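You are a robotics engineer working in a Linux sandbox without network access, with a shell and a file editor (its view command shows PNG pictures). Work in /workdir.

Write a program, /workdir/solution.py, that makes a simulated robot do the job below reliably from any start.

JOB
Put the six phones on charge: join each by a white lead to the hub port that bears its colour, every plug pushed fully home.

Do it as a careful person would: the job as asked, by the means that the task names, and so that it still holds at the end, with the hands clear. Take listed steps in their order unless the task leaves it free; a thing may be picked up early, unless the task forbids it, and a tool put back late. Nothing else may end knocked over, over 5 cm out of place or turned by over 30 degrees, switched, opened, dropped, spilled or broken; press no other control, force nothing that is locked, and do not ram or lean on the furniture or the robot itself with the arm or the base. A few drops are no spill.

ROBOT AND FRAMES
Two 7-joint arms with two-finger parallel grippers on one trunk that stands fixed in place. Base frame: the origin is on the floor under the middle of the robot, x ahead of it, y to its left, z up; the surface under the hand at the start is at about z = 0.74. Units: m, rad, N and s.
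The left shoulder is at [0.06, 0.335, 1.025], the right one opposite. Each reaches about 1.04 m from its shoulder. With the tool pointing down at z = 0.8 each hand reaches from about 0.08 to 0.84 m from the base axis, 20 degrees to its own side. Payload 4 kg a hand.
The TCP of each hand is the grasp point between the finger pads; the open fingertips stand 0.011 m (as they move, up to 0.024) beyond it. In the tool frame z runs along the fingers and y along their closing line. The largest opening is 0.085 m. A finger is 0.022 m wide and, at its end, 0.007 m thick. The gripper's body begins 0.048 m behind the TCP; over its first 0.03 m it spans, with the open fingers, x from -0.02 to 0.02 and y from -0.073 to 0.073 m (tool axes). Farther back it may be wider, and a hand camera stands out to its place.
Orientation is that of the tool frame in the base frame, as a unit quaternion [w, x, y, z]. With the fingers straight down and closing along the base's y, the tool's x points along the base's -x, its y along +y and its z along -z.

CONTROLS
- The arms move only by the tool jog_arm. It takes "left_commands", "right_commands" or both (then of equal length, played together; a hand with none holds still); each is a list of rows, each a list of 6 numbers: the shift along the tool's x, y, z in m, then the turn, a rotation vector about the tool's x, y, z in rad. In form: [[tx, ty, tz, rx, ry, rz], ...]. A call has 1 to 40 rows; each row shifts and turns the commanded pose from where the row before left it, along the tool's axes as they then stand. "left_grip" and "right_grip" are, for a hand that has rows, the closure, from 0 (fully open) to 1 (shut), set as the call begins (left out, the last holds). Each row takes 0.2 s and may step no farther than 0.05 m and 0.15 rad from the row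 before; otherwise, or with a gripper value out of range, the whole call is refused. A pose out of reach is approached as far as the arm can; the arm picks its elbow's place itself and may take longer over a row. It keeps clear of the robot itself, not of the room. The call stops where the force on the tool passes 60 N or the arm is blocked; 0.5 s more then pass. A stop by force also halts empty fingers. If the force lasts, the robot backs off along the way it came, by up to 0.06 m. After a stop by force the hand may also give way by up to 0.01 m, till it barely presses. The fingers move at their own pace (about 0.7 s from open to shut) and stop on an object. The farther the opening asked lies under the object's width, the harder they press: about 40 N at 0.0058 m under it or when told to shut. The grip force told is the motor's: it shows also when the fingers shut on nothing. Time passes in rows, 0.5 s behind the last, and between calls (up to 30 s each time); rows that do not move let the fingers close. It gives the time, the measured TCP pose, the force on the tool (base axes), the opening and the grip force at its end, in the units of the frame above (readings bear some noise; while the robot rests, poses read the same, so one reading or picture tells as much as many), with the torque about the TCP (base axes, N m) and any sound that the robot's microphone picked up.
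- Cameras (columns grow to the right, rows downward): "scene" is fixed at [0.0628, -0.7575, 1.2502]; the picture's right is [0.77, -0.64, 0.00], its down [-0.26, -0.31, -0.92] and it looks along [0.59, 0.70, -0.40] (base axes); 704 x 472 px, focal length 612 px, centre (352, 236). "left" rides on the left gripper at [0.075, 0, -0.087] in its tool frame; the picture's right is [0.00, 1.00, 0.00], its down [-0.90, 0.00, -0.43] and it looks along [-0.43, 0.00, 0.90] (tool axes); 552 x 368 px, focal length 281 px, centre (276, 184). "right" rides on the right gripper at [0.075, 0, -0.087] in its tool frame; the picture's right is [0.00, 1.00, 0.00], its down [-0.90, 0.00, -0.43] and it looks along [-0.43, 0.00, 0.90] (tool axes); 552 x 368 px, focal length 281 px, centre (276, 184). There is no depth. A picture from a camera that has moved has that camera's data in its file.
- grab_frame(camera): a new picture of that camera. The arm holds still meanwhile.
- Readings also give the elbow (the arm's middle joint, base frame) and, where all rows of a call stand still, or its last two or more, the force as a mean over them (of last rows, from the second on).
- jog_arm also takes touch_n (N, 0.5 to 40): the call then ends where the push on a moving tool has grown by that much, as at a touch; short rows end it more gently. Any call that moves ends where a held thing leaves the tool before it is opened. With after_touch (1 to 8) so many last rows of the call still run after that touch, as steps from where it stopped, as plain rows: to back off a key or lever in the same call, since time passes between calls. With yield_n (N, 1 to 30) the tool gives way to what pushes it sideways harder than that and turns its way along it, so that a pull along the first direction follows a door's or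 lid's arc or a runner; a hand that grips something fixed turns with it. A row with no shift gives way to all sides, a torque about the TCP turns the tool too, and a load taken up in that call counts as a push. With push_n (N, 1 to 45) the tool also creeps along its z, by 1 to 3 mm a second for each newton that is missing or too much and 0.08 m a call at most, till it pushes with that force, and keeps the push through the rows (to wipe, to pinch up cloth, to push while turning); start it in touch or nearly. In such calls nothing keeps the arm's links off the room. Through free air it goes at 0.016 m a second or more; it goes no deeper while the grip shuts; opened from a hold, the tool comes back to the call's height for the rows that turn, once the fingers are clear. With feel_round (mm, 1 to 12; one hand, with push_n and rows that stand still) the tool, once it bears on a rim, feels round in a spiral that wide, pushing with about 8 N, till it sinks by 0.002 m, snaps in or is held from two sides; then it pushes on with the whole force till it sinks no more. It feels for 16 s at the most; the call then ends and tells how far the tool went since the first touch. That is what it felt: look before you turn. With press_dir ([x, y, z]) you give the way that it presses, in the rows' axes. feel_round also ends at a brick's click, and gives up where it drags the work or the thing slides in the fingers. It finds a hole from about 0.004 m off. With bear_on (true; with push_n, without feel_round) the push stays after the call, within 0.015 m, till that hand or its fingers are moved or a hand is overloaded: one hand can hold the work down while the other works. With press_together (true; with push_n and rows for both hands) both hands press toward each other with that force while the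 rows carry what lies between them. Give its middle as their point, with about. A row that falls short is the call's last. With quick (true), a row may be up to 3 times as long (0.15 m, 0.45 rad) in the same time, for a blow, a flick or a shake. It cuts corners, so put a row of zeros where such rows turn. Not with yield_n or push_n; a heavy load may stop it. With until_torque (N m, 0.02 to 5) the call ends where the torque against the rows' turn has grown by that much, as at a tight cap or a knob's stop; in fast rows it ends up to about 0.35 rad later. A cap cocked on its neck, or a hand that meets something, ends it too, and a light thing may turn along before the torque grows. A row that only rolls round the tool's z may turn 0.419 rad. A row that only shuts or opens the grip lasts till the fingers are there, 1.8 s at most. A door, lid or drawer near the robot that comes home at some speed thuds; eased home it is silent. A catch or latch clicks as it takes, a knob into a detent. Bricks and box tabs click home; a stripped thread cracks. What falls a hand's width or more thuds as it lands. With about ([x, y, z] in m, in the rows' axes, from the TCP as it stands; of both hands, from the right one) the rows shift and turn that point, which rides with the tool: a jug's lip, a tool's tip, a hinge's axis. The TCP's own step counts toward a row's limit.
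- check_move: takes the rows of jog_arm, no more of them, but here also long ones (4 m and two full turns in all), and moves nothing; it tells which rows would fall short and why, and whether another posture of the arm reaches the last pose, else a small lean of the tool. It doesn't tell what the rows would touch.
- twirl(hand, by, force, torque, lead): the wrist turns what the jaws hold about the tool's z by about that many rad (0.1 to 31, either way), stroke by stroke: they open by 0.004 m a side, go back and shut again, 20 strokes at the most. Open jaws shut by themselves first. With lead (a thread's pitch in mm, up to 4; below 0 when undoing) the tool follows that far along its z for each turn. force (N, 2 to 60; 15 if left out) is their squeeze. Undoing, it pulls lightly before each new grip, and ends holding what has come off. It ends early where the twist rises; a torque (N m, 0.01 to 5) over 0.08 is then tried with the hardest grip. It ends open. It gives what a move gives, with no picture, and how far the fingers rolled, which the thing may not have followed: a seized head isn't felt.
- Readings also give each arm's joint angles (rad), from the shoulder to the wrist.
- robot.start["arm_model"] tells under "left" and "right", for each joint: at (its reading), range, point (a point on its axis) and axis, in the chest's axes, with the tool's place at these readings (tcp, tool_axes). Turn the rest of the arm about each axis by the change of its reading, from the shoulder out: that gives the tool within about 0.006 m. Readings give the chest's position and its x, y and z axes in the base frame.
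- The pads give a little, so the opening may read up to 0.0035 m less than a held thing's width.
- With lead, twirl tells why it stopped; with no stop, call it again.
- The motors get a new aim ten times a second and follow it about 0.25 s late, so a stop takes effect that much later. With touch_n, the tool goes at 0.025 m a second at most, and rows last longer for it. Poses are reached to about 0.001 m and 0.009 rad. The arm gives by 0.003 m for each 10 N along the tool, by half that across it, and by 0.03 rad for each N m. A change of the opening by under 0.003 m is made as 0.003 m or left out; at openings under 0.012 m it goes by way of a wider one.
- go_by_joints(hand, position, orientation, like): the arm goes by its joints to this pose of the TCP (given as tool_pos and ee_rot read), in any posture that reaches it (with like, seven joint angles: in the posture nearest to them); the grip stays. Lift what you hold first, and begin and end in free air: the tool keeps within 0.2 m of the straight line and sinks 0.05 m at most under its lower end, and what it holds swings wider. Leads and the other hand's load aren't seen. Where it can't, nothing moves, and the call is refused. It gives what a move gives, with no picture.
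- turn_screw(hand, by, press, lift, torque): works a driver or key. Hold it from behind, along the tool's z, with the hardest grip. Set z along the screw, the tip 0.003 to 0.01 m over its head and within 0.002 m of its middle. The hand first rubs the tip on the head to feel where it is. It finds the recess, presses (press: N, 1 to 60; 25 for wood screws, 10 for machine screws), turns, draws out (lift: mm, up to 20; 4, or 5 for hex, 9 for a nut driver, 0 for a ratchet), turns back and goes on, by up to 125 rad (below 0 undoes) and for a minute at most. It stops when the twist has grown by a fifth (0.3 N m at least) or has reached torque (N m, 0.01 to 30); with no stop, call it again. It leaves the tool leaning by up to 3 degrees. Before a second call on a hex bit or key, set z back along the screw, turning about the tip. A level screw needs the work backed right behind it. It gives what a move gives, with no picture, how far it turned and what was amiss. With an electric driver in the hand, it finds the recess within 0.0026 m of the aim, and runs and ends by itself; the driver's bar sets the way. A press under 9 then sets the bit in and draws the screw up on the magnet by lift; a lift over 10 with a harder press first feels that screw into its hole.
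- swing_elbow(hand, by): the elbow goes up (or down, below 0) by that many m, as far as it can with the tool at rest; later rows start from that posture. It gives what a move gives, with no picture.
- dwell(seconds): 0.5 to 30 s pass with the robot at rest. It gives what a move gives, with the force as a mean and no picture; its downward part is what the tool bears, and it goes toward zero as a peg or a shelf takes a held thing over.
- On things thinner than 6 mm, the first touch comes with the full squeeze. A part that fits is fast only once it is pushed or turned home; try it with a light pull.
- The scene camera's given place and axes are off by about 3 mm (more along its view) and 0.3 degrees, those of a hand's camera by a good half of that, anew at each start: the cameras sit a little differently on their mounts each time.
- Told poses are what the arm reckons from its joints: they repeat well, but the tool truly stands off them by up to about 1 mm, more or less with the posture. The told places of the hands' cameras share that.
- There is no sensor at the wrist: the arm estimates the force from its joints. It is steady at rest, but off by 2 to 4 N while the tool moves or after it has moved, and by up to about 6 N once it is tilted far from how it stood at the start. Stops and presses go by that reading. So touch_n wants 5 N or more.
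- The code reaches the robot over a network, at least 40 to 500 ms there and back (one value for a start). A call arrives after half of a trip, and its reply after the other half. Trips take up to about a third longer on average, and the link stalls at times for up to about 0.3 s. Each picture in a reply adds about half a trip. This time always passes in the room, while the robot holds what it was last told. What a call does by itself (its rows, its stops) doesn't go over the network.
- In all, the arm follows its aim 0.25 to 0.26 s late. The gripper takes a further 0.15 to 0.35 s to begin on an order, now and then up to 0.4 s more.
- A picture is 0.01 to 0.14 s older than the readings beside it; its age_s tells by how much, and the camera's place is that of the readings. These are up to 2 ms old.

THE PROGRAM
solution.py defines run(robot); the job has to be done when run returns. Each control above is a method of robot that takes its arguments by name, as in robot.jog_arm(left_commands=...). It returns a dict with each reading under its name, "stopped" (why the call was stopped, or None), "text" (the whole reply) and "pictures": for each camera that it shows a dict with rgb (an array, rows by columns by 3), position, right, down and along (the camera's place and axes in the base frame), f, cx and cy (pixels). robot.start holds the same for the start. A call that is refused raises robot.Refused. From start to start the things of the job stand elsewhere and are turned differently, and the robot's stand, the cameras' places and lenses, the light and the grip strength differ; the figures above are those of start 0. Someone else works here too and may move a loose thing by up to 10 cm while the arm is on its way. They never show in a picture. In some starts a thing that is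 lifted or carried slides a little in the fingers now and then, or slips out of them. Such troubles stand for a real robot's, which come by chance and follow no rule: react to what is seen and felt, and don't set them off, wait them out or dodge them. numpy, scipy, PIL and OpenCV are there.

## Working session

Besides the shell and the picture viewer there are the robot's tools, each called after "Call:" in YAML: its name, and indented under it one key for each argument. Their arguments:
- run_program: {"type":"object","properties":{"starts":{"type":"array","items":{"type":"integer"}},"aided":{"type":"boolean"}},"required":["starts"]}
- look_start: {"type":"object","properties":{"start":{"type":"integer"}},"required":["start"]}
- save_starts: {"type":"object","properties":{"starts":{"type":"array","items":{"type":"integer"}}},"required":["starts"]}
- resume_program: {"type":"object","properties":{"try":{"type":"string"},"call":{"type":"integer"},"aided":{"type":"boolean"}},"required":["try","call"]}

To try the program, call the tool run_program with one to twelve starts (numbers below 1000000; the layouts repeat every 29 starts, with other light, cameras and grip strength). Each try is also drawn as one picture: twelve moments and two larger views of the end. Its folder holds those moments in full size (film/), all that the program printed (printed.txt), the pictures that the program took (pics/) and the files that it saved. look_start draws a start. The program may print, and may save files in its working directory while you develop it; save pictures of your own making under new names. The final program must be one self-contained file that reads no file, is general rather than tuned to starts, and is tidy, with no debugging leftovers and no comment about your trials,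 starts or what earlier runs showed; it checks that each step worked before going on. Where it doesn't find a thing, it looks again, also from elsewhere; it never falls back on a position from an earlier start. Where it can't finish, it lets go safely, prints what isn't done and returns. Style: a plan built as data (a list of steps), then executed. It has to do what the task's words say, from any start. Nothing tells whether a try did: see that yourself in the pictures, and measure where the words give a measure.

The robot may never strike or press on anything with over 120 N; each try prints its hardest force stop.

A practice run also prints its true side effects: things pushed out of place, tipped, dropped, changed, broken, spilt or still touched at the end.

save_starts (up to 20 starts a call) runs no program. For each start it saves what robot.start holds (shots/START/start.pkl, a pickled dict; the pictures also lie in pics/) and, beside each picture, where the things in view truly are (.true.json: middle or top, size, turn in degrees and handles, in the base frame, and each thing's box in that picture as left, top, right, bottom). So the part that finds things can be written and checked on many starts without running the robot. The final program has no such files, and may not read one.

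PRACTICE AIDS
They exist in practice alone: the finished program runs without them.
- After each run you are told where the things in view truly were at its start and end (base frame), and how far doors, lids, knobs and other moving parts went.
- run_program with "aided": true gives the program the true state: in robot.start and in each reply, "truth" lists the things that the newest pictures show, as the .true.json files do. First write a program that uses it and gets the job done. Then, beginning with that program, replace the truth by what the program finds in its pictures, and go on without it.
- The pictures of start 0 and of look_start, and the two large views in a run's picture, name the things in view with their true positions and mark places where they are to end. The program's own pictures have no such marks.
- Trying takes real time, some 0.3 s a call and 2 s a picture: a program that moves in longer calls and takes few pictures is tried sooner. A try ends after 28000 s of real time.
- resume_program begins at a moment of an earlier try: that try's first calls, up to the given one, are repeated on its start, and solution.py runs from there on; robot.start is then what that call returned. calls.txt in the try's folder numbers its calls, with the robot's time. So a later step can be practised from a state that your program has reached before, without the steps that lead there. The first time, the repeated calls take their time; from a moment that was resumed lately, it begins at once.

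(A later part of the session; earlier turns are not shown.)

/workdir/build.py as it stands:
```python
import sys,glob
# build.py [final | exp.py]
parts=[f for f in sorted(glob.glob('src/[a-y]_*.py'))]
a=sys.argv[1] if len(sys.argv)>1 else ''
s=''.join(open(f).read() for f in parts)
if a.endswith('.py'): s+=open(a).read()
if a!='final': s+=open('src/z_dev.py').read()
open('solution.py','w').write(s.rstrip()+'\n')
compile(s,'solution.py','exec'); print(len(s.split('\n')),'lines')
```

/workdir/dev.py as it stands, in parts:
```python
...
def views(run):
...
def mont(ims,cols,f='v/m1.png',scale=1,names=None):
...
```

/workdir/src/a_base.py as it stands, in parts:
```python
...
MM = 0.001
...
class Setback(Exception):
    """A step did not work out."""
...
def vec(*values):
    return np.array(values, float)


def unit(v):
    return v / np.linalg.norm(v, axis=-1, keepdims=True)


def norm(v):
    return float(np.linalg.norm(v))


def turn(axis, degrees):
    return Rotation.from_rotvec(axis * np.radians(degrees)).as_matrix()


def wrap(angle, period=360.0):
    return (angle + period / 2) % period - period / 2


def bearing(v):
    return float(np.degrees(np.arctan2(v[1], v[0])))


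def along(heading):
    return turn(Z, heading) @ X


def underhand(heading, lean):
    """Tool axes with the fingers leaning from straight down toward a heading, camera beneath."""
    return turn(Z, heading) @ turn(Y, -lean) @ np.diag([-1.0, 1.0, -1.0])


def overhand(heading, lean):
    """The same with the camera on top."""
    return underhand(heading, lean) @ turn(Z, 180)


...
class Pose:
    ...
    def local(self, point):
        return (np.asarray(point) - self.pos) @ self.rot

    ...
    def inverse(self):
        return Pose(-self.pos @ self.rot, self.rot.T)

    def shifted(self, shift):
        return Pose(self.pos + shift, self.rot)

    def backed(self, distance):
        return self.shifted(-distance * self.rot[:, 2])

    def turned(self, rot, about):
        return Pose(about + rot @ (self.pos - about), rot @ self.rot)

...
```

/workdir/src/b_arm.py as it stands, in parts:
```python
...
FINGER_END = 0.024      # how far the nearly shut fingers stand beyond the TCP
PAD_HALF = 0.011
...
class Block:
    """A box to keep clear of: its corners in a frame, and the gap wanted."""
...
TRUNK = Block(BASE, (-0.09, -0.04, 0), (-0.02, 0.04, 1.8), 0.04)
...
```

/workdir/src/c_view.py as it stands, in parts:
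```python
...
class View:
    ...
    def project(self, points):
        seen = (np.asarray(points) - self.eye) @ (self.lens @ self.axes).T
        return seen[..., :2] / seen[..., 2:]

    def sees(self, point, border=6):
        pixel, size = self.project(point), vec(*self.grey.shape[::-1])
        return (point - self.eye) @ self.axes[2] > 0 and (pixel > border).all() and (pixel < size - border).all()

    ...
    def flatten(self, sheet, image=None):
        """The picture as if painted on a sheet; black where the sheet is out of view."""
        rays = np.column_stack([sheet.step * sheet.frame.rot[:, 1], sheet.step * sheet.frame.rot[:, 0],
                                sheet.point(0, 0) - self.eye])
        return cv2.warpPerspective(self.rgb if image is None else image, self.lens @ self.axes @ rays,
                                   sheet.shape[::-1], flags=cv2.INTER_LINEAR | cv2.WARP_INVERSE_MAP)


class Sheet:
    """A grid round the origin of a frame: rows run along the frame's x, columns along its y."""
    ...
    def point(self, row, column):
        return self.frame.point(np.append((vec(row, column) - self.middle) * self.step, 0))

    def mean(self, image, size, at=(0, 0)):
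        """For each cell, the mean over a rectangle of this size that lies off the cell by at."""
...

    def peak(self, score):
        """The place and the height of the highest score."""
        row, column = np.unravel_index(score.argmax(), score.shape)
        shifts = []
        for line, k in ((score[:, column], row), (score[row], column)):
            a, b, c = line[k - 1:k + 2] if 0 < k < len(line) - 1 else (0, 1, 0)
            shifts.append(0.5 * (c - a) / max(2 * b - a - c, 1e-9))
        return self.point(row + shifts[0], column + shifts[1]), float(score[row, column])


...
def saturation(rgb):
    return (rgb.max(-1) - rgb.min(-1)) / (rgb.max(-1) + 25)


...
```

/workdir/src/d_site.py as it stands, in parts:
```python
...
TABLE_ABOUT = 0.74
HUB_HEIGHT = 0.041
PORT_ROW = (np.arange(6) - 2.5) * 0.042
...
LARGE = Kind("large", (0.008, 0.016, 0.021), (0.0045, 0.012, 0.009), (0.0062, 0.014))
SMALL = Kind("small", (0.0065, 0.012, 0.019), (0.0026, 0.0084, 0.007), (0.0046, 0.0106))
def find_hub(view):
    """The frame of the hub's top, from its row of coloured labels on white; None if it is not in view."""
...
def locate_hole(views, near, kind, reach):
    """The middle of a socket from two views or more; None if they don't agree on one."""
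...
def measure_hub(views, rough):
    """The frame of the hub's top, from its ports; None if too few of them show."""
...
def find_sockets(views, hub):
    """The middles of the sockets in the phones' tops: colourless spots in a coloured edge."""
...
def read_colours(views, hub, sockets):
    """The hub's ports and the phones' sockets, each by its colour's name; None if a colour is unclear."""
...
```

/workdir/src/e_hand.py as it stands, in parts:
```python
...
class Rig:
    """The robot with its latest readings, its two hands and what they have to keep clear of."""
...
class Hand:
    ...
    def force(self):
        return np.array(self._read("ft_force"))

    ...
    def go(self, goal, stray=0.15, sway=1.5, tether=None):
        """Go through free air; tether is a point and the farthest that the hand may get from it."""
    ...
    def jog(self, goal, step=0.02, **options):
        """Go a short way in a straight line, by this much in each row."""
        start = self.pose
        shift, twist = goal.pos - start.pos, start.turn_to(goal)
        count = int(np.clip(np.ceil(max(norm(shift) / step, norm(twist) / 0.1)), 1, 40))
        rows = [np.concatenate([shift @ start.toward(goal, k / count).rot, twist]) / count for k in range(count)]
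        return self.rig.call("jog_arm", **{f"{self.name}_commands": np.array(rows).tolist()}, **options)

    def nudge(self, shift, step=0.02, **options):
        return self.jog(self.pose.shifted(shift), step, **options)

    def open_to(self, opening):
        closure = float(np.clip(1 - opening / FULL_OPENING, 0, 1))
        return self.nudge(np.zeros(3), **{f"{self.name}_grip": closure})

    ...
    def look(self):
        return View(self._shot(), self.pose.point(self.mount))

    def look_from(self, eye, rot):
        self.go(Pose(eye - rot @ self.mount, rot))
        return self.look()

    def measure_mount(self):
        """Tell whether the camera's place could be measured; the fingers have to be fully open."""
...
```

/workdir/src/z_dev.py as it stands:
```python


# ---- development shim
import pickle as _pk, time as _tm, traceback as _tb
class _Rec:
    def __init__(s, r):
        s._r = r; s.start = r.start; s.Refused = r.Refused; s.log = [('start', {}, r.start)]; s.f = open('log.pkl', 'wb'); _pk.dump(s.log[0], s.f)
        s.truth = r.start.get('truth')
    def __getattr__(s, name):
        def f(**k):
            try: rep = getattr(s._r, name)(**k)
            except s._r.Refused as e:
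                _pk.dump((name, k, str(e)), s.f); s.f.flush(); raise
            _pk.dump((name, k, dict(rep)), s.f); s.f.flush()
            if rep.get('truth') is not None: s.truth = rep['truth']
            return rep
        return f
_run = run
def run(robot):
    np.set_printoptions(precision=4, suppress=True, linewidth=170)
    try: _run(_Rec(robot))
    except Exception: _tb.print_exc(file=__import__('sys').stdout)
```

```bash
cd /workdir
git mv 2>/dev/null; mv src/e_hand.py src/f_hand.py; cat > src/e_plugs.py <<'EOF'
# ---------------------------------------------------------------- plugs in pictures

@dataclass
class Sighting:
    """A plug as seen: where the middle of its body is, and where it points."""
    kind: Kind
    pos: np.ndarray
    heading: float
    score: float
    crowding: float


def whiteness(view):
    """For each pixel, from 0 to 1, how far it is a white thing on a darker ground."""
    small = cv2.resize(view.grey, None, fx=0.25, fy=0.25, interpolation=cv2.INTER_AREA).astype(np.uint8)
    floor = 0.6 * np.median(small[:small.shape[0] * 2 // 3])
    ground = cv2.resize(cv2.medianBlur(np.maximum(small, np.uint8(floor)), 17), view.grey.shape[::-1])
    ratio = view.grey / (ground + 1.0)
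    return (np.clip((ratio - 1.1) / 0.4, 0, 1) * (saturation(view.rgb) < 0.25)).astype(np.float32)


def match_outline(view, white, frame, kind, reach):
    """How well a plug fits near the origin of a frame whose x is the way it points and whose y is its width.

    Gives the place of the body's middle, the score, and how much white lies right beside it."""
    thick, wide, long = kind.body
    sight = (frame.pos - view.eye) @ frame.rot
    long, wide = vec(long, wide) + thick * np.abs(sight[:2] / sight[2])
    sheet = Sheet(frame, reach + 0.034, reach + 0.026, 0.7 * MM)
    flat = view.flatten(sheet, white)

    def pair(size, x, y):
        return sheet.mean(flat, size, (x, y)) + sheet.mean(flat, size, (x, -y))

    neck = np.minimum(sheet.mean(flat, (0.008, 0.003), (-long / 2 - 0.005, 0)),
                      sheet.mean(flat, (0.008, 0.003), (-long / 2 - 0.014, 0)) + 0.2)
    flanks = pair((long, 0.003), 0, wide / 2 + 0.0018) / 2
    shoulders = pair((0.003, wide / 2 - 0.003), -long / 2 - 0.002, wide / 4 + 0.0025) / 2
    ahead = sheet.mean(flat, (0.006, 0.006), (long / 2 + kind.tip[2] + 0.004, 0))
    rim = pair((long - 0.001, 0.002), 0, wide / 2 - 0.0013) / 2
    ends = sum(sheet.mean(flat, (0.002, wide - 0.001), (x, 0)) for x in (long / 2 - 0.0013, 0.0013 - long / 2)) / 2
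    score = (0.3 * sheet.mean(flat, (long, wide)) + 0.3 * rim + 0.2 * ends + 0.2 * neck
             - 0.35 * flanks - 0.25 * shoulders - 0.15 * ahead)
    steps = int(reach / sheet.step)
    rows, columns = (slice(middle - steps, middle + steps + 1) for middle in sheet.middle)
    within = np.full(sheet.shape, -1, np.float32)
    within[rows, columns] = score[rows, columns]
    best = np.unravel_index(within.argmax(), sheet.shape)
    return sheet.point(*best), float(within[best]), float(pair((0.026, 0.011), 0, wide / 2 + 0.0075)[best])


def lying_plugs(view, area, half_x, half_y):
    """The plugs that lie on the table round the origin of the frame area, the clearest first."""
    white = whiteness(view)
    sheet = Sheet(area.shifted(0.004 * Z), half_x, half_y, 1.5 * MM)
    flat = view.flatten(sheet, white)
    bulk = sheet.mean(flat, (0.0105, 0.0105))
    bulk = np.where(bulk > 0.72, bulk + sheet.mean(flat, (0.018, 0.018)), 0) * (sheet.mean(flat, (0.05, 0.05)) < 0.6)
    found = []
    for _ in range(24):
        if bulk.max() <= 0:
            break
        row, column = np.unravel_index(bulk.argmax(), bulk.shape)
        cv2.circle(bulk, (int(column), int(row)), 9, 0, -1)
        place = sheet.point(row, column)

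        def attempt(kind, heading, reach):
            pos, score, crowding = match_outline(view, white, Pose(place, turn(Z, heading)), kind, reach)
            return Sighting(kind, pos, wrap(heading), score, crowding)

        best = max((attempt(kind, heading, 0.008) for kind in (LARGE, SMALL) for heading in range(0, 360, 15)),
                   key=lambda plug: plug.score)
        place = best.pos
        best = max((attempt(kind, best.heading + more, 0.003) for kind in (LARGE, SMALL) for more in range(-10, 11, 2)),
                   key=lambda plug: plug.score)
        if best.score > 0.62:
            found.append(best)
    found.sort(key=lambda plug: -plug.score)
    return [plug for k, plug in enumerate(found) if all(norm(plug.pos - other.pos) > 0.011 for other in found[:k])]


EOF
cat > t8.py <<'EOF'
from dev import *
ims=[]
for d in sorted(glob.glob(sys.argv[1])):
    V=views(d)
    for i,h,v,st,tr in V[2:3]+V[5:]:
        t=time.time();P=lying_plugs(v,Pose(vec(.55,v.eye[1],.74),np.eye(3)),.3,.4)
        T=[x for x in tr if 'plug' in x['name']];o=[]
        for p in P:
            e=[norm(np.array(x['centre'])-p.pos) for x in T];k=int(np.argmin(e)) if e else 0
            if e and e[k]<.012:
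                x=T.pop(k);dd=(p.pos-x['centre'])@turn(Z,p.heading)*1e3
                o.append(f"{p.kind.name[0]}{'' if x['name'][0]==p.kind.name[0] else '!!'}{p.score:.2f}({dd[0]:.0f},{dd[1]:.0f},{wrap(p.heading-x['yaw']-90):.0f})")
            else: o.append(f'?{p.kind.name[0]}{p.score:.2f}')
        if len(V)>5: print(d[-7:],i,' '.join(o),'missed',len(T),round(time.time()-t,1))
        im=v.rgb.copy()
        for p in P:
            a,b=v.project([p.pos,p.pos+.03*along(p.heading)]).astype(int);cv2.line(im,a,b,(255,0,0) if p.kind is LARGE else (0,0,255),1)
        for x in T: cv2.circle(im,v.project(x['centre']).astype(int),9,(0,255,0),1)
        if T and len(V)>5 and i>6: ims.append(im[:300])
mont(ims[:9],3,scale=.95)
EOF
python3 t8.py 'runs/009*'
```

```text
_start0 6 s!!0.80(1,1,0) s!!0.75(0,-2,-9) ?s0.65 missed 8 1.9
_start0 12 l0.93(0,1,0) l0.86(1,0,0) s!!0.85(-0,2,3) ?s0.76 ?s0.72 s!!0.72(-1,-2,-7) ?l0.69 ?l0.68 ?s0.68 ?l0.64 ?l0.63 ?s0.62 missed 6 1.9
_start0 14 l0.92(0,1,0) s0.92(2,1,0) s0.91(2,1,1) s0.84(1,0,-2) s!!0.83(2,2,1) l0.83(-0,-1,-2) ?s0.68 ?l0.67 ?s0.64 ?s0.63 missed 4 1.9
_start0 16 ?l0.90 l0.90(1,0,0) s!!0.84(1,1,3) ?s0.78 ?s0.77 ?s0.72 ?s0.69 ?l0.68 ?l0.67 ?s0.65 ?l0.62 missed 8 1.8
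_start0 18 ?l0.92 s!!0.86(2,2,3) ?s0.78 s0.74(2,1,3) ?s0.70 ?l0.69 ?s0.66 ?s0.62 missed 8 1.8
_start1 6 s!!0.85(2,0,-2) l0.84(1,3,2) s!!0.83(-1,4,5) s!!0.81(2,0,-1) s!!0.80(-2,3,4) s0.79(1,2,1) s0.71(2,0,-3) s0.71(3,0,-3) s0.69(1,2,1) ?s0.63 ?s0.62 missed 1 1.8
_start1 12 l0.91(0,1,0) l0.90(1,1,0) l0.88(-1,1,2) ?l0.71 ?s0.69 ?s0.64 ?s0.64 ?l0.63 ?s0.62 missed 7 1.8
_start1 14 s0.93(0,2,1) l0.91(0,1,0) s0.90(1,1,-2) l0.89(-0,1,-2) l0.85(-1,1,2) ?l0.73 ?l0.71 ?s0.65 ?s0.65 ?s0.63 ?s0.62 missed 5 1.8
_start1 16 l0.92(1,2,1) l0.91(1,2,1) ?l0.87 ?s0.72 ?l0.71 ?s0.68 ?s0.66 ?s0.63 ?s0.62 missed 8 1.8
_start1 18 s0.93(2,2,2) s0.93(2,1,1) l0.92(1,2,1) ?l0.92 l0.91(2,2,1) ?s0.91 ?s0.69 ?l0.63 ?s0.62 missed 6 1.8
start12 6 l0.89(2,-1,0) s0.88(3,0,-1) s0.88(3,-2,0) l0.85(3,0,1) s!!0.84(3,-1,-1) s!!0.84(1,0,2) s0.81(3,-1,0) s0.76(3,-2,-5) ?s0.67 ?s0.65 ?s0.65 ?s0.63 ?s0.62 missed 2 1.8
start12 12 l0.93(1,0,0) s0.93(2,-1,-2) s!!0.85(0,1,2) l0.82(2,1,-1) ?l0.69 ?l0.65 ?l0.65 ?s0.64 ?l0.64 ?l0.63 ?l0.63 missed 6 1.9
start12 14 s0.89(2,1,0) s!!0.86(-1,1,2) s!!0.83(1,0,-1) s0.80(2,-0,-3) ?l0.74 s!!0.74(-1,1,4) ?l0.67 ?s0.65 ?s0.63 missed 5 1.8
start12 16 s0.93(2,0,1) ?s0.91 ?l0.91 l0.88(0,1,1) s!!0.83(-1,-0,-1) ?s0.80 s0.75(2,-0,-3) ?s0.67 s0.66(1,0,-1) ?s0.63 ?s0.62 ?l0.62 missed 5 1.8
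start12 18 l0.93(0,-0,-1) ?l0.92 s0.89(2,0,1) ?s0.83 s0.83(1,0,-1) s!!0.83(-1,1,1) ?s0.71 missed 6 1.6
_start5 6 ?l0.82 l0.82(1,-0,-1) s!!0.82(-1,3,4) l0.74(-1,-1,-2) l0.74(3,1,1) s0.68(-1,2,2) ?s0.62 missed 5 1.8
_start5 12 l0.85(0,-0,-1) l0.85(1,2,3) l0.82(-0,2,2) s0.81(1,-0,-1) ?s0.79 ?l0.71 ?s0.67 ?s0.65 ?l0.63 ?l0.63 ?l0.62 ?l0.62 missed 6 1.8
_start5 14 s0.92(1,1,0) l0.88(-1,1,0) l0.83(0,-0,1) s0.77(1,0,-1) s!!0.67(-7,3,5) ?s0.65 ?s0.64 ?l0.63 missed 5 1.8
_start5 16 ?l0.93 ?s0.92 s0.92(2,1,-1) l0.89(0,1,1) s0.83(2,1,2) s!!0.80(2,2,7) l0.79(1,1,2) ?s0.77 ?s0.69 ?l0.67 ?s0.65 missed 5 1.8
_start5 18 s0.88(2,1,1) s0.85(1,1,2) l0.81(0,1,1) s!!0.78(-1,1,2) ?s0.69 missed 6 1.8
_start6 6 s0.85(2,-1,0) s!!0.84(3,-0,-1) s!!0.83(-2,2,4) l0.81(2,2,3) s!!0.77(-0,2,3) s!!0.70(-2,1,178) ?s0.66 missed 4 1.8
_start6 12 l0.93(-0,1,1) l0.91(-1,0,2) l0.83(-0,-0,1) ?s0.70 ?s0.67 ?l0.64 ?s0.63 ?s0.63 missed 7 1.8
_start6 14 l0.94(-2,-0,0) s0.94(0,-0,0) l0.92(0,0,-1) s0.91(1,-0,-1) s0.90(1,0,1) l0.81(-0,-0,-1) ?s0.69 ?s0.63 ?l0.62 missed 4 1.8
_start6 16 l0.92(1,-0,-1) ?l0.82 l0.78(0,-1,2) ?l0.72 ?l0.70 ?s0.67 ?l0.65 ?l0.64 missed 8 1.8
_start6 18 s0.94(2,-1,-1) s0.93(1,-1,0) ?s0.88 l0.88(1,1,1) ?l0.87 l0.84(-0,-1,-2) ?s0.67 missed 6 1.8
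```

View /workdir/v/m1.png

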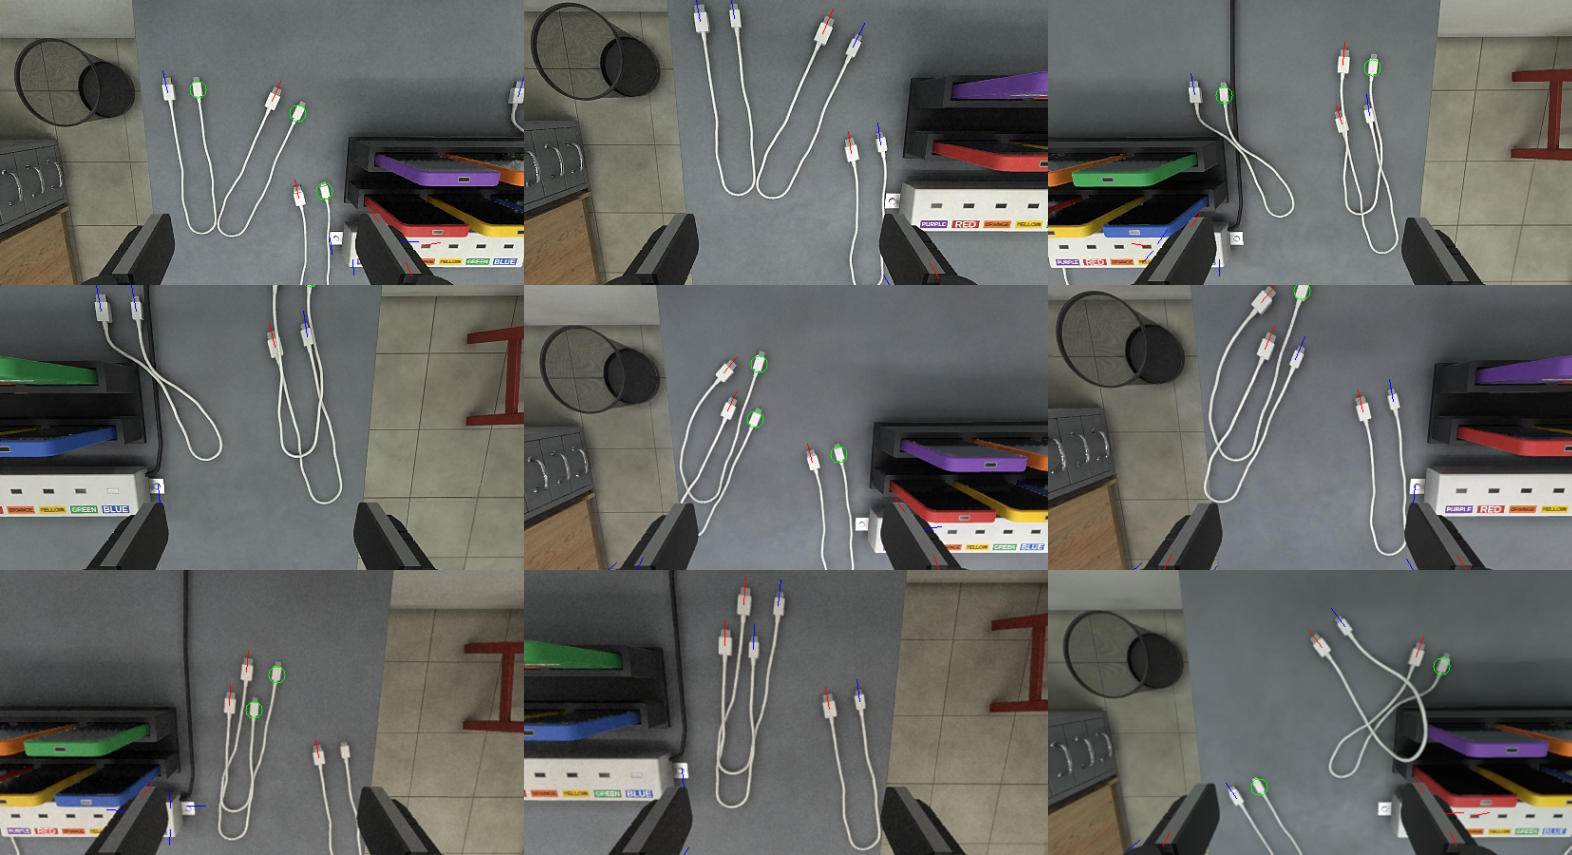

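```bash
cd /workdir && python3 - <<'EOF'
s=open('src/e_plugs.py').read()
a=s.index('def whiteness');b=s.index('def match_outline')
s=s[:a]+'''def whiteness(view, hidden=()):
    """For each pixel, by what share it is brighter than the ground round it; 0 on colours and on hidden blocks."""
    small = cv2.resize(view.grey, None, fx=0.25, fy=0.25, interpolation=cv2.INTER_AREA).astype(np.uint8)
    floor = 0.85 * np.median(small[:small.shape[0] * 3 // 5])
    window = 2 * int(np.clip(3.0 / (view.eye[2] - TABLE_ABOUT), 7, 25)) + 1
    ground = cv2.resize(cv2.medianBlur(np.maximum(small, np.uint8(floor)), window), view.grey.shape[::-1])
    white = (np.maximum(view.grey / (ground + 1.0) - 1, 0) * (saturation(view.rgb) < 0.25)).astype(np.float32)
    for block in hidden:
        corners = block.frame.point(list(itertools.product(*zip(block.low, block.high))))
        if ((corners - view.eye) @ view.axes[2]).min() > 0.01:
            cv2.fillConvexPoly(white, cv2.convexHull(view.project(corners).astype(np.int32)), 0)
    return white


'''+s[b:]
s=s.replace("long, wide = vec(long, wide) + thick * np.abs(sight[:2] / sight[2])","long, wide = vec(long, wide) + OBL * thick * np.abs(sight[:2] / sight[2])")
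s=s.replace('''    flat = view.flatten(sheet, white)

    def pair''','''    flat = view.flatten(sheet, white)
    row, column = sheet.middle
    level = max(np.percentile(flat[row - 8:row + 9, column - 8:column + 9], 80), 0.25)
    flat = np.clip((flat / level - 0.2) / 0.5, 0, 1).astype(np.float32)

    def pair''')
s=s.replace('''    steps = int(reach / sheet.step)
    rows, columns = (slice(middle - steps, middle + steps + 1) for middle in sheet.middle)
    within = np.full(sheet.shape, -1, np.float32)
    within[rows, columns] = score[rows, columns]
    best = np.unravel_index(within.argmax(), sheet.shape)
    return sheet.point(*best), float(within[best]), float(pair((0.026, 0.011), 0, wide / 2 + 0.0075)[best])''','''    score = sheet.only_middle(score, reach)
    best = np.unravel_index(score.argmax(), sheet.shape)
    return sheet.point(*best), float(score[best]), float(pair((0.026, 0.011), 0, wide / 2 + 0.0075)[best])''')
s=s.replace('def lying_plugs(view, area, half_x, half_y):','def lying_plugs(view, area, half_x, half_y, hidden):').replace('white = whiteness(view)\n    sheet = Sheet(area.shifted(0.004 * Z), half_x, half_y, 1.5 * MM)\n    flat = view.flatten(sheet, white)','white = whiteness(view, hidden)\n    sheet = Sheet(area.shifted(0.005 * Z), half_x, half_y, 1.5 * MM)\n    flat = view.flatten(sheet, np.clip((white - 0.08) / 0.3, 0, 1))')
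s=s.replace('(0.0105, 0.0105)','(0.0095, 0.0095)').replace('bulk > 0.72','bulk > 0.8').replace('range(24)','range(40)')
s='OBL=0.6\n'+s
open('src/e_plugs.py','w').write(s)
s=open('src/c_view.py').read()
s=s.replace('''    def peak(self''','''    def only_middle(self, score, reach):
        """The score with all that lies farther than reach from the origin made worthless."""
        steps = int(reach / self.step)
        window = tuple(slice(middle - steps, middle + steps + 1) for middle in self.middle)
        kept = np.full(self.shape, score.min())
        kept[window] = score[window]
        return kept

    def peak(self''')
open('src/c_view.py','w').write(s)
s=open('src/d_site.py').read()
s=s.replace('''    steps = int(reach / sheet.step)
    within = np.zeros(sheet.shape, bool)
    within[rows - steps:rows + steps + 1, columns - steps:columns + steps + 1] = True
    place, contrast = sheet.peak(np.where(within, score, score.min()))
''','''    place, contrast = sheet.peak(sheet.only_middle(score, reach))
''')
open('src/d_site.py','w').write(s)
EOF
cat > t8.py <<'EOF'
from dev import *
import dev
D=[]
for d in sorted(glob.glob(sys.argv[1])):
    V=views(d);F=find_hub(V[2][2])
    hid=[Block(F,(-.04,-.137,-.041),(.023,.137,0),0),Block(F,(-.018,-.152,-.041),(.004,.152,-.035),0),Block(F,(.07,-.125,-.041),(.147,.125,.11),0)]
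    for i,h,v,st,tr in V[2:3]+V[5:]: D.append((d,i,v,tr,hid,F))
for obl in (.3,.6,.9):
  dev.OBL=obl;ims=[];good=[];bad=[];wrong=0;err=[];miss=0
  for d,i,v,tr,hid,F in D:
    P=lying_plugs(v,F.shifted(vec(.14,0,-.041)),.3,.45,hid)
    T=[x for x in tr if 'plug' in x['name']];o=[];show=False
    for p in P:
        e=[norm(np.array(x['centre'])-p.pos) for x in T];k=int(np.argmin(e)) if e else 0
        if e and e[k]<.012:
            x=T.pop(k);dd=(p.pos-x['centre'])@turn(Z,p.heading)*1e3
            good.append(p.score);w=x['name'][0]!=p.kind.name[0];wrong+=w;err.append((dd[0],dd[1],wrap(p.heading-x['yaw']-90)));show|=w
        elif p.pos[1]>F.pos[1]-.15: bad.append(round(p.score,2));show=True
    im=v.rgb.copy()
    for p in P:
        a,b=v.project([p.pos,p.pos+.03*along(p.heading)]).astype(int);cv2.line(im,a,b,(255,0,0) if p.kind is LARGE else (0,0,255),1)
    for x in T:
        q=v.project(x['centre'])
        if v.sees(np.array(x['centre']),15) and q[1]<215: cv2.circle(im,q.astype(int),9,(0,255,0),1);miss+=1;show=True
    if show: ims.append(im[:300])
  print(obl,len(good),np.percentile(good,[0,5,20,50]),'wrong',wrong,'miss',miss,'bad',bad,np.percentile(np.abs(err),[50,90,100],axis=0).round(1).tolist())
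  if obl==.6: mont(ims[:12],3,scale=.95)
EOF
python3 t8.py 'runs/009*'
```

```text
0.3 204 [0.6574 0.8099 0.877  0.9185] wrong 7 miss 4 bad [0.65, 0.64, 0.63, 0.67, 0.68, 0.64, 0.65, 0.71, 0.63, 0.66, 0.63, 0.66, 0.63, 0.63, 0.63, 0.66, 0.63, 0.62, 0.64, 0.62, 0.75, 0.64, 0.62, 0.71, 0.65, 0.63, 0.66] [[1.3, 0.9, 1.0], [2.8, 1.9, 3.0], [9.5, 4.9, 178.0]]
0.6 202 [0.6368 0.769  0.8397 0.8824] wrong 47 miss 5 bad [0.64, 0.62, 0.66, 0.63, 0.63, 0.65, 0.66, 0.62, 0.65, 0.63, 0.63, 0.64, 0.62, 0.66, 0.63, 0.62, 0.63, 0.63, 0.66, 0.65, 0.69, 0.65, 0.62, 0.66] [[1.3, 0.8, 1.0], [2.7, 1.9, 4.0], [6.3, 4.8, 176.0]]
0.9 201 [0.6369 0.6975 0.7791 0.8785] wrong 71 miss 6 bad [0.63, 0.66, 0.63, 0.65, 0.63, 0.62, 0.65, 0.62, 0.63, 0.64, 0.63, 0.66, 0.62, 0.62, 0.63, 0.62, 0.65, 0.69, 0.66, 0.65] [[1.3, 0.8, 1.0], [2.7, 1.9, 4.0], [7.6, 4.9, 180.0]]
```

View /workdir/v/m1.png

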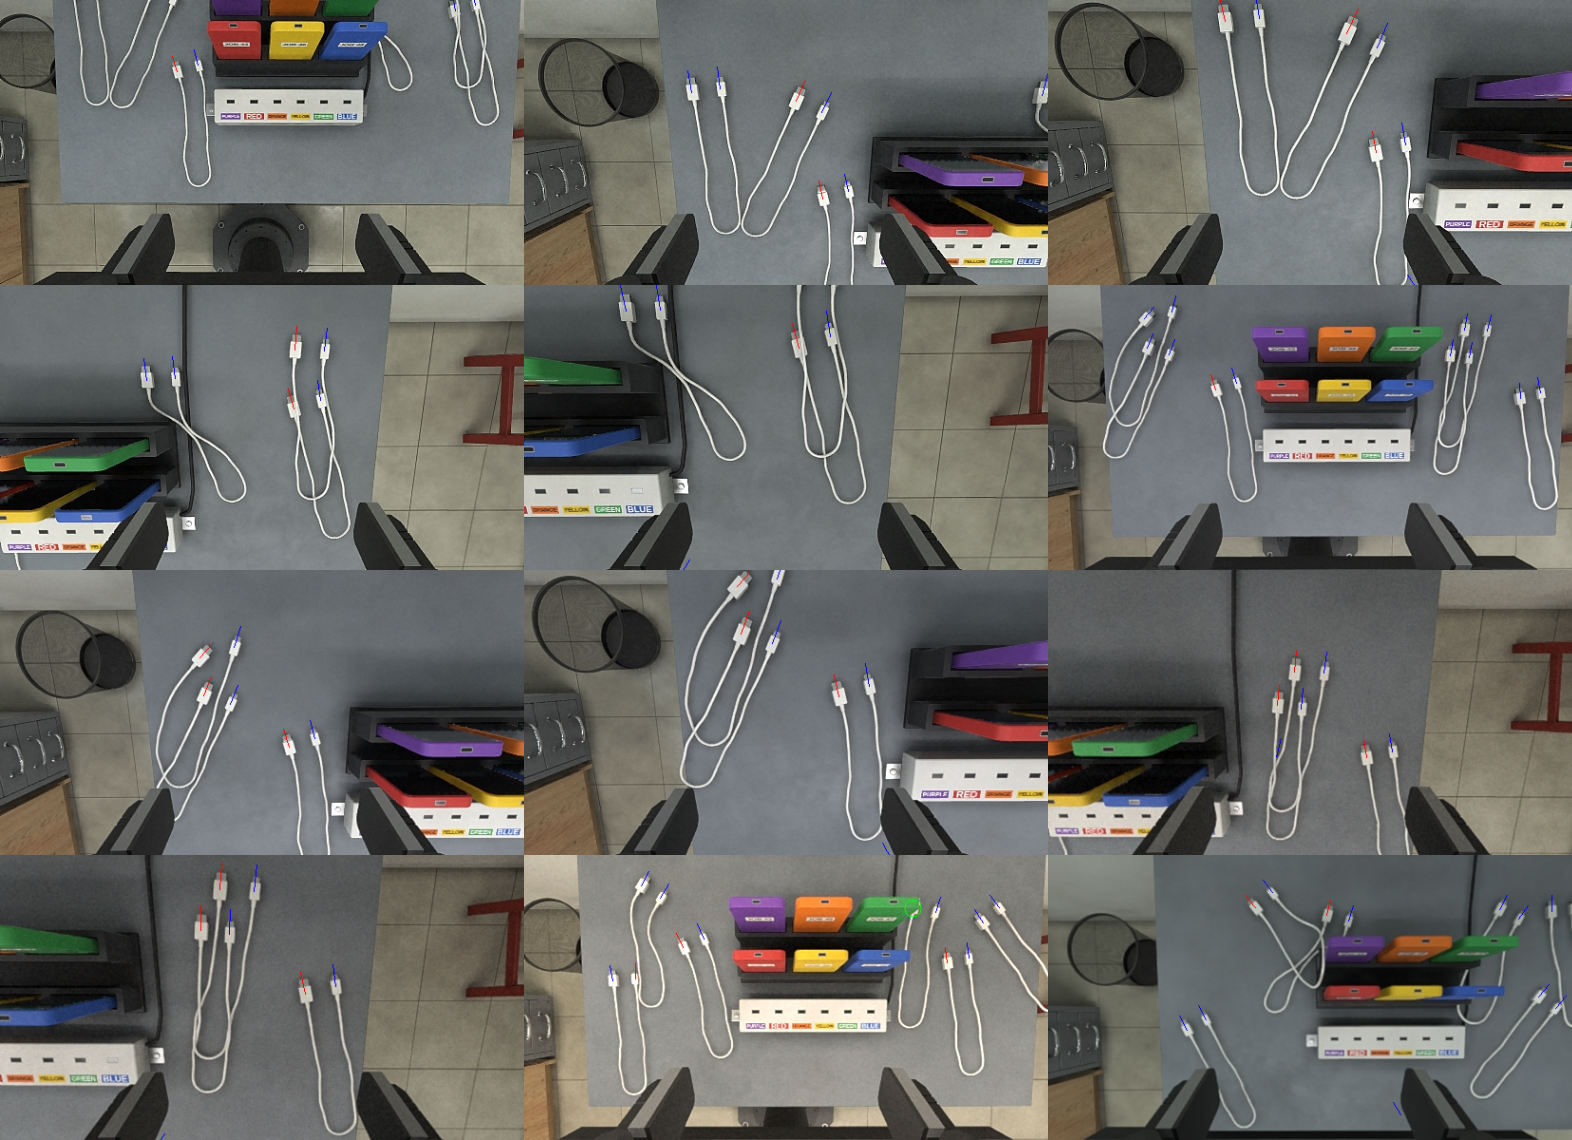

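```bash
cd /workdir && sed -i '1d' src/e_plugs.py && sed -i 's/OBL \* thick/0.25 * thick/; s/best.score > 0.62/best.score > 0.68/' src/e_plugs.py && cat > src/g_job.py <<'EOF'
# ---------------------------------------------------------------- the job

LEAD_LENGTH = 0.47
LEAN = 35               # of the fingers from the axis of a plug that is held for plugging in
DOWNWARD = underhand(0, 0)
# A plug held for plugging in, in the tool frame: the pads' lowest corners lie just behind its front face.
HELD = Pose(vec(PAD_HALF, 0, FINGER_END) + 2.5 * MM * vec(np.sin(np.radians(LEAN)), 0, np.cos(np.radians(LEAN))),
            underhand(0, LEAN).T @ DOWNWARD)
HANG_HEIGHT = 0.06
CARRY_HEIGHT = 0.68


def hang_below(grip):
    """Where a lead's free plug comes to hang when its other plug is held at this pose."""
    out = -grip.rot[:, 2]
    bend = np.arccos(np.clip(-out[2], -1, 1))
    aside = 0.074 * np.sin(bend / 2) + 0.031 * np.sin(bend)
    drop = LEAD_LENGTH + 0.022 - 0.074 * (1 - np.cos(bend / 2)) - 0.031 * (1 - np.cos(bend))
    return grip.pos + aside * unit(out * vec(1, 1, 0) + 1e-9) - drop * Z


class Job:
    def __init__(self, robot):
        self.rig = Rig(robot)
        self.hub = self.table = None
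        self.ports, self.sockets = {}, {}
        self.held = {}

    def facing(self, hand):
        """The heading in which a hand points across the table at the other one."""
        return bearing(self.hub.rot[:, 0]) - 90 * hand.side

    # ------------------------------------------------------------ looking round

    def measure_cameras(self):
        for hand in self.rig.hands:
            hand.measure_mount()

    def survey(self):
        left, right = self.rig.hands
        right.go(Pose(vec(0.42, -0.36, 1.15), right.pose.rot))
        for eye in ((0.42, 0, 1.27), (0.5, -0.08, 1.22), (0.36, 0.1, 1.22)):
            rough = find_hub(left.look_from(vec(*eye), overhand(0, 22)))
            if rough is None:
                continue
            views = []
            for x, y in ((0.03, -0.07), (0.03, 0.07), (0.06, 0), (0, 0.02)):
                views.append(left.look_from(rough.point([x, y, 0.42]), rough.rot @ overhand(0, 20)))
                hub = len(views) > 1 and measure_hub(views, rough)
                sockets = find_sockets(views, hub) if hub else []
                colours = len(sockets) == len(PORT_ROW) and read_colours(views, hub, sockets)
                if colours:
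                    self.hub, self.table = hub, hub.shifted(-HUB_HEIGHT * Z)
                    self.ports, self.sockets = colours
                    self.map_obstacles()
                    return
        raise Setback("the hub and the six phones were not found")

    def map_obstacles(self):
        tops = np.array([self.table.local(socket) for socket in self.sockets.values()])
        low, high = tops.min(0), tops.max(0)
        phones = [Block(self.table, (x - 0.007, y - 0.04, 0), (x + 0.007, y + 0.04, z), 0.03) for x, y, z in tops]
        hub = Block(self.table, (-0.04, -0.137, 0), (0.023, 0.137, HUB_HEIGHT), 0.03)
        rack = Block(self.table, (low[0] - 0.025, low[1] - 0.05, 0), (high[0] + 0.035, high[1] + 0.05, 0.07), 0.03)
        self.not_leads = phones + [hub, Block(self.table, (-0.02, -0.153, 0), (0.005, 0.153, 0.006), 0)]
        self.rig.blocks = [TRUNK, hub, rack, *phones, Block(self.table, (-1, -1, -0.2), (1, 1, 0), 0.02),
                           Block(self.table, (0.45, -1, 0), (1, 1, 2), 0.03)]

    # ------------------------------------------------------------ picking a lead up

    def plugs_beside(self, hand):
        view = hand.look_from(self.table.point([0.2, 0.26 * hand.side, 0.41]), self.hub.rot @ overhand(0, 12))
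        return lying_plugs(view, self.table.shifted(self.hub.rot @ vec(0.16, 0.23 * hand.side, 0)), 0.22, 0.27,
                           self.not_leads)

    def pinch_pose(self, plug, tilt):
        """The tool's pose for taking a lying plug by its narrow sides, fingertips on the table."""
        rot = overhand(plug.heading, tilt)
        corner = vec(*plug.pos[:2], self.table.pos[2]) - (0.011 - tilt * 0.0002) * along(plug.heading)
        return Pose(corner - rot @ vec(-PAD_HALF, 0, FINGER_END), rot)

    def best_tilt(self, hand, plug):
        planner = hand.planner(alone=True, opening=0.03)
        efforts = {}
        for tilt in (0, 15, 30):
            pinch = self.pinch_pose(plug, tilt).shifted(2 * MM * Z)
            efforts[tilt] = planner.effort(pinch, pinch.backed(0.08)) + tilt / 100
        return min(efforts.items(), key=lambda item: item[1])

    def pick_up(self, hand, plug):
        tilt, _ = self.best_tilt(hand, plug)
        above = self.pinch_pose(plug, tilt).backed(0.08)
        hand.open_to(plug.kind.body[1] + 0.012)
        hand.go(above)
        near = Pose(vec(*plug.pos[:2], self.table.pos[2]), np.eye(3))
        seen = lying_plugs(hand.look(), near, 0.03, 0.03, self.not_leads)
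        plug = min(seen, key=lambda other: norm(other.pos - plug.pos))
        print('close look', plug)
        pinch = self.pinch_pose(plug, tilt)
        hand.jog(pinch.backed(0.03))
        hand.jog(pinch.shifted(5 * MM * Z))
        hand.nudge(-0.012 * Z, step=1.5 * MM, touch_n=7)
        print('touch', (hand.pose.pos - pinch.pos) * 1e3)
        hand.nudge(1.5 * MM * Z)
        hand.open_to(0)
        print('width', hand.opening)
        lying = Pose(plug.pos + plug.kind.body[2] / 2 * along(plug.heading), underhand(plug.heading, 90))
        self.held[hand] = plug.kind, hand.pose.inverse() * lying
        hand.jog(hand.pose.backed(0.08))
        print('width', hand.opening)

    def station_for(self, taker):
        """A free place in front of the hub where this hand can take a hanging plug."""
        planner = taker.planner(alone=True, opening=0.04)

        def effort(place):
            grip = Pose(place, underhand(self.facing(taker), 0)) * HELD.inverse()
            aside = min(planner.effort(grip.backed(0.07).turned(turn(Z, angle), place)) + more
                        for angle, more in ((35 * taker.side, 0), (-35 * taker.side, 1)))
            return planner.effort(grip, grip.backed(0.07)) + aside + 3 * abs(place[1])

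        middle = self.table.local(np.zeros(3))[1]
        return min((self.table.point([-0.1, middle + y, HANG_HEIGHT]) for y in np.arange(-0.16, 0.17, 0.04)), key=effort)

    def holding_pose(self, holder, rot, station):
        grip = Pose(np.zeros(3), rot) * self.held[holder][1]
        return Pose(station - hang_below(grip), rot)

    def park(self, hand):
        middle = self.table.local(np.zeros(3))[1]
        hand.go(Pose(self.table.point([-0.04, middle + 0.2 * hand.side, 0.3]), underhand(self.facing(hand), LEAN)))

    def hang_out(self, holder):
        station = self.station_for(holder.other)
        hold = self.holding_pose(holder, overhand(self.facing(holder), 70), station)
        height = self.table.pos[2] + CARRY_HEIGHT
        start = holder.pose
        heading = (bearing(start.rot[:, 0]) + self.facing(holder)) / 2
        holder.go(Pose(vec(*start.pos[:2], height), overhand(heading, 70)), stray=0.06)
        holder.go(Pose(vec(*hold.pos[:2], height), hold.rot), stray=0.08)
        holder.go(hold, stray=0.03)
        return station

    def take(self, taker, station, kind):
        front = (Pose(station, underhand(self.facing(taker), 0)) * HELD.inverse()).backed(0.07)
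        planner = taker.planner()
        aside = min((planner.effort(pose) + more, k, pose) for k, (pose, more) in enumerate(
            (front.turned(turn(Z, angle), station), more) for angle, more in ((35 * taker.side, 0), (-35 * taker.side, 1))))[2]
        taker.open_to(0.04)
        views = []
        for pose in (aside, front):
            taker.go(pose, stray=0.05)
            views.append(taker.look())
        plug = self.hanging(views, station, kind, taker)
        grip = plug * HELD.inverse()
        taker.jog(grip.backed(0.035))
        views.append(taker.look())
        taker.jog(grip, step=0.01)
        views.append(taker.look())
        plug = self.hanging(views, station, kind, taker)
        self.held[taker] = kind, taker.pose.inverse() * plug
        print('in hand', (self.held[taker][1].pos - HELD.pos) * 1e3)
        taker.open_to(0)
        print('width', taker.opening)
        self.hanging([taker.look()], station, kind, taker)

    def swap(self, first):
        second = first.other
        station = self.station_for(first)
        front = (Pose(station, underhand(self.facing(first), 0)) * HELD.inverse()).backed(0.07)
        first.go(Pose(second.pose.pos + vec(0, 0.22 * first.side, 0.2), front.rot), stray=0.08,
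                 tether=(second.pose.pos, 0.42))
        second.go(self.holding_pose(second, underhand(self.facing(second), 5), station), stray=0.05,
                  tether=(first.pose.pos, 0.38))
        first.go(front, stray=0.05, tether=(second.pose.pos, 0.38))
        kind = self.held.pop(first)[0]
        first.open_to(0.05)
        first.jog(first.pose.backed(0.03))
        return station, kind

    # ------------------------------------------------------------ plugging in

    def tool_for(self, hand, hole):
        """The tool's pose with the held plug's tip just at the mouth of a hole."""
        kind, held = self.held[hand]
        return Pose(hole + kind.tip[2] * Z, self.hub.rot @ DOWNWARD) * held.inverse()

    def plug_in(self, hand, hole):
        kind = self.held[hand][0]
        tether = (hand.other.pose.pos, 0.36) if hand.other in self.held else None
        views = []
        for shift in (vec(0.02, 0, 0.085), vec(0, 0, 0.025)):
            hand.go(self.tool_for(hand, hole).shifted(self.hub.rot @ shift), stray=0.04, tether=tether)
            views.append(hand.look())
        seen = locate_hole(views, Pose(hole, self.hub.rot), kind, 0.006)
        print('hole', None if seen is None else (seen - hole) * 1e3)
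        hole = hole if seen is None else seen
        mouth = self.tool_for(hand, hole)
        beside = self.hub.rot @ (vec(-0.009, 0, 0) if kind is LARGE else vec(0, -0.013, 0))
        hand.jog(mouth.shifted(beside + 4 * MM * Z), step=0.01)
        hand.nudge(-0.01 * Z, step=MM, touch_n=6)
        rim = hand.pose.pos[2]
        print('rim', (hand.pose.pos - mouth.pos) * 1e3, hand.force)
        hand.look()
        for dx, dy in ((0, 0), (.8, 0), (-.8, 0), (1.6, 0), (-1.6, 0), (0, .8), (0, -.8), (.8, .8), (-.8, .8), (.8, -.8), (-.8, -.8), (2.4, 0), (-2.4, 0)):
            aim = vec(*(mouth.pos + self.hub.rot @ vec(dx, dy, 0) * MM)[:2], rim)
            across = (aim - hand.pose.pos) * vec(1, 1, 0)
            hand.nudge((rim + 3 * MM - hand.pose.pos[2]) * Z)
            hand.nudge(across)
            hand.nudge(-0.0075 * Z, step=MM, touch_n=6)
            print(' peck', (dx, dy), ((hand.pose.pos - mouth.pos)[:2] * 1e3).round(1), round((hand.pose.pos[2] - rim) * 1e3, 1), hand.force)
            if hand.pose.pos[2] < rim - MM:
                break
        else:
            hand.look()
            raise Setback("the hole was not found")
        for k in range(8):
            reply = hand.nudge(-2 * MM * Z, step=MM)
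            heard = [line for line in reply['text'].split('\n') if 'heard' in line]
            print(' push', ((hand.pose.pos - mouth.pos)[:2] * 1e3).round(1), round((hand.pose.pos[2] - rim) * 1e3, 1), hand.force, heard)
            if hand.force[2] > 32 or (hand.force[2] > 15 and hand.pose.pos[2] < rim - kind.tip[2] + 1.5 * MM):
                break
        hand.look()
        hand.nudge(0.2 * MM * hand.force[2] * Z)
        hand.open_to(kind.body[1] + 0.012)
        del self.held[hand]
        hand.jog(hand.pose.backed(0.07))
        hand.look()

    def join(self, colour):
        left, right = self.rig.hands
        socket, port = self.sockets[colour], self.ports[colour]
        wait = Pose(self.hub.point([-0.02, self.hub.local(socket)[1] + 0.22, 0.22]), underhand(self.facing(left), LEAN))
        low = min(self.rig.hands, key=lambda hand: hand.pose.pos[2])
        low.go(Pose(low.pose.pos + vec(0, 0.1 * low.side, 0.2), low.pose.rot), stray=0.05)
        left.go(wait, stray=0.06, tether=(right.pose.pos, 0.38))
        self.plug_in(right, socket)
        right.go(right.pose.shifted(vec(-0.03, -0.25, 0.05)), stray=0.05)
        left.go(self.tool_for(left, port).shifted(vec(0.0, 0.1, 0.13)), stray=0.05, tether=(socket, 0.36))
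        self.plug_in(left, port)
        left.go(left.pose.shifted(vec(-0.02, 0, 0.2)), stray=0.04)


EOF
cat > exp2.py <<'EOF'
def _hanging(self, views, station, kind, taker):
    T=[x for x in self.rig.robot.truth if x['name'].startswith(kind.name) and x['centre'][2]>.76 and norm(np.array(x['centre'])-station)<.1]
    x=T[0];f=self.facing(taker)
    yaw=wrap(x['yaw']+90-f,180)
    print('  truth',(np.array(x['centre'])-.011*Z-station)*1e3,'yaw',yaw,'tilt',x.get('tilt'),'t',self.rig.reading['t'])
    return Pose(np.array(x['centre'])-.011*Z,underhand(f+yaw,0))
Job.hanging=_hanging
def run(robot):
    j=Job(robot);L,R=j.rig.hands
    j.measure_cameras();j.survey()
    for n,colour in enumerate(('purple','red')):
        A,kind=((L,LARGE),(R,SMALL))[n%2]
        j.park(A.other)
        A.open_to(.085)
        P=[p for p in j.plugs_beside(A) if p.kind is kind]
        p=min(P,key=lambda p:p.crowding*3-p.score*2+abs(p.pos[1]-j.hub.pos[1]))
        j.pick_up(A,p)
        st=j.hang_out(A)
        j.take(A.other,st,SMALL if kind is LARGE else LARGE)
        st,k=j.swap(A)
        j.take(A,st,k)
        j.join(colour)
        print('DONE',colour,j.rig.reading['t'])
EOF
python3 build.py exp2.py
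```

```text
1064 lines
```

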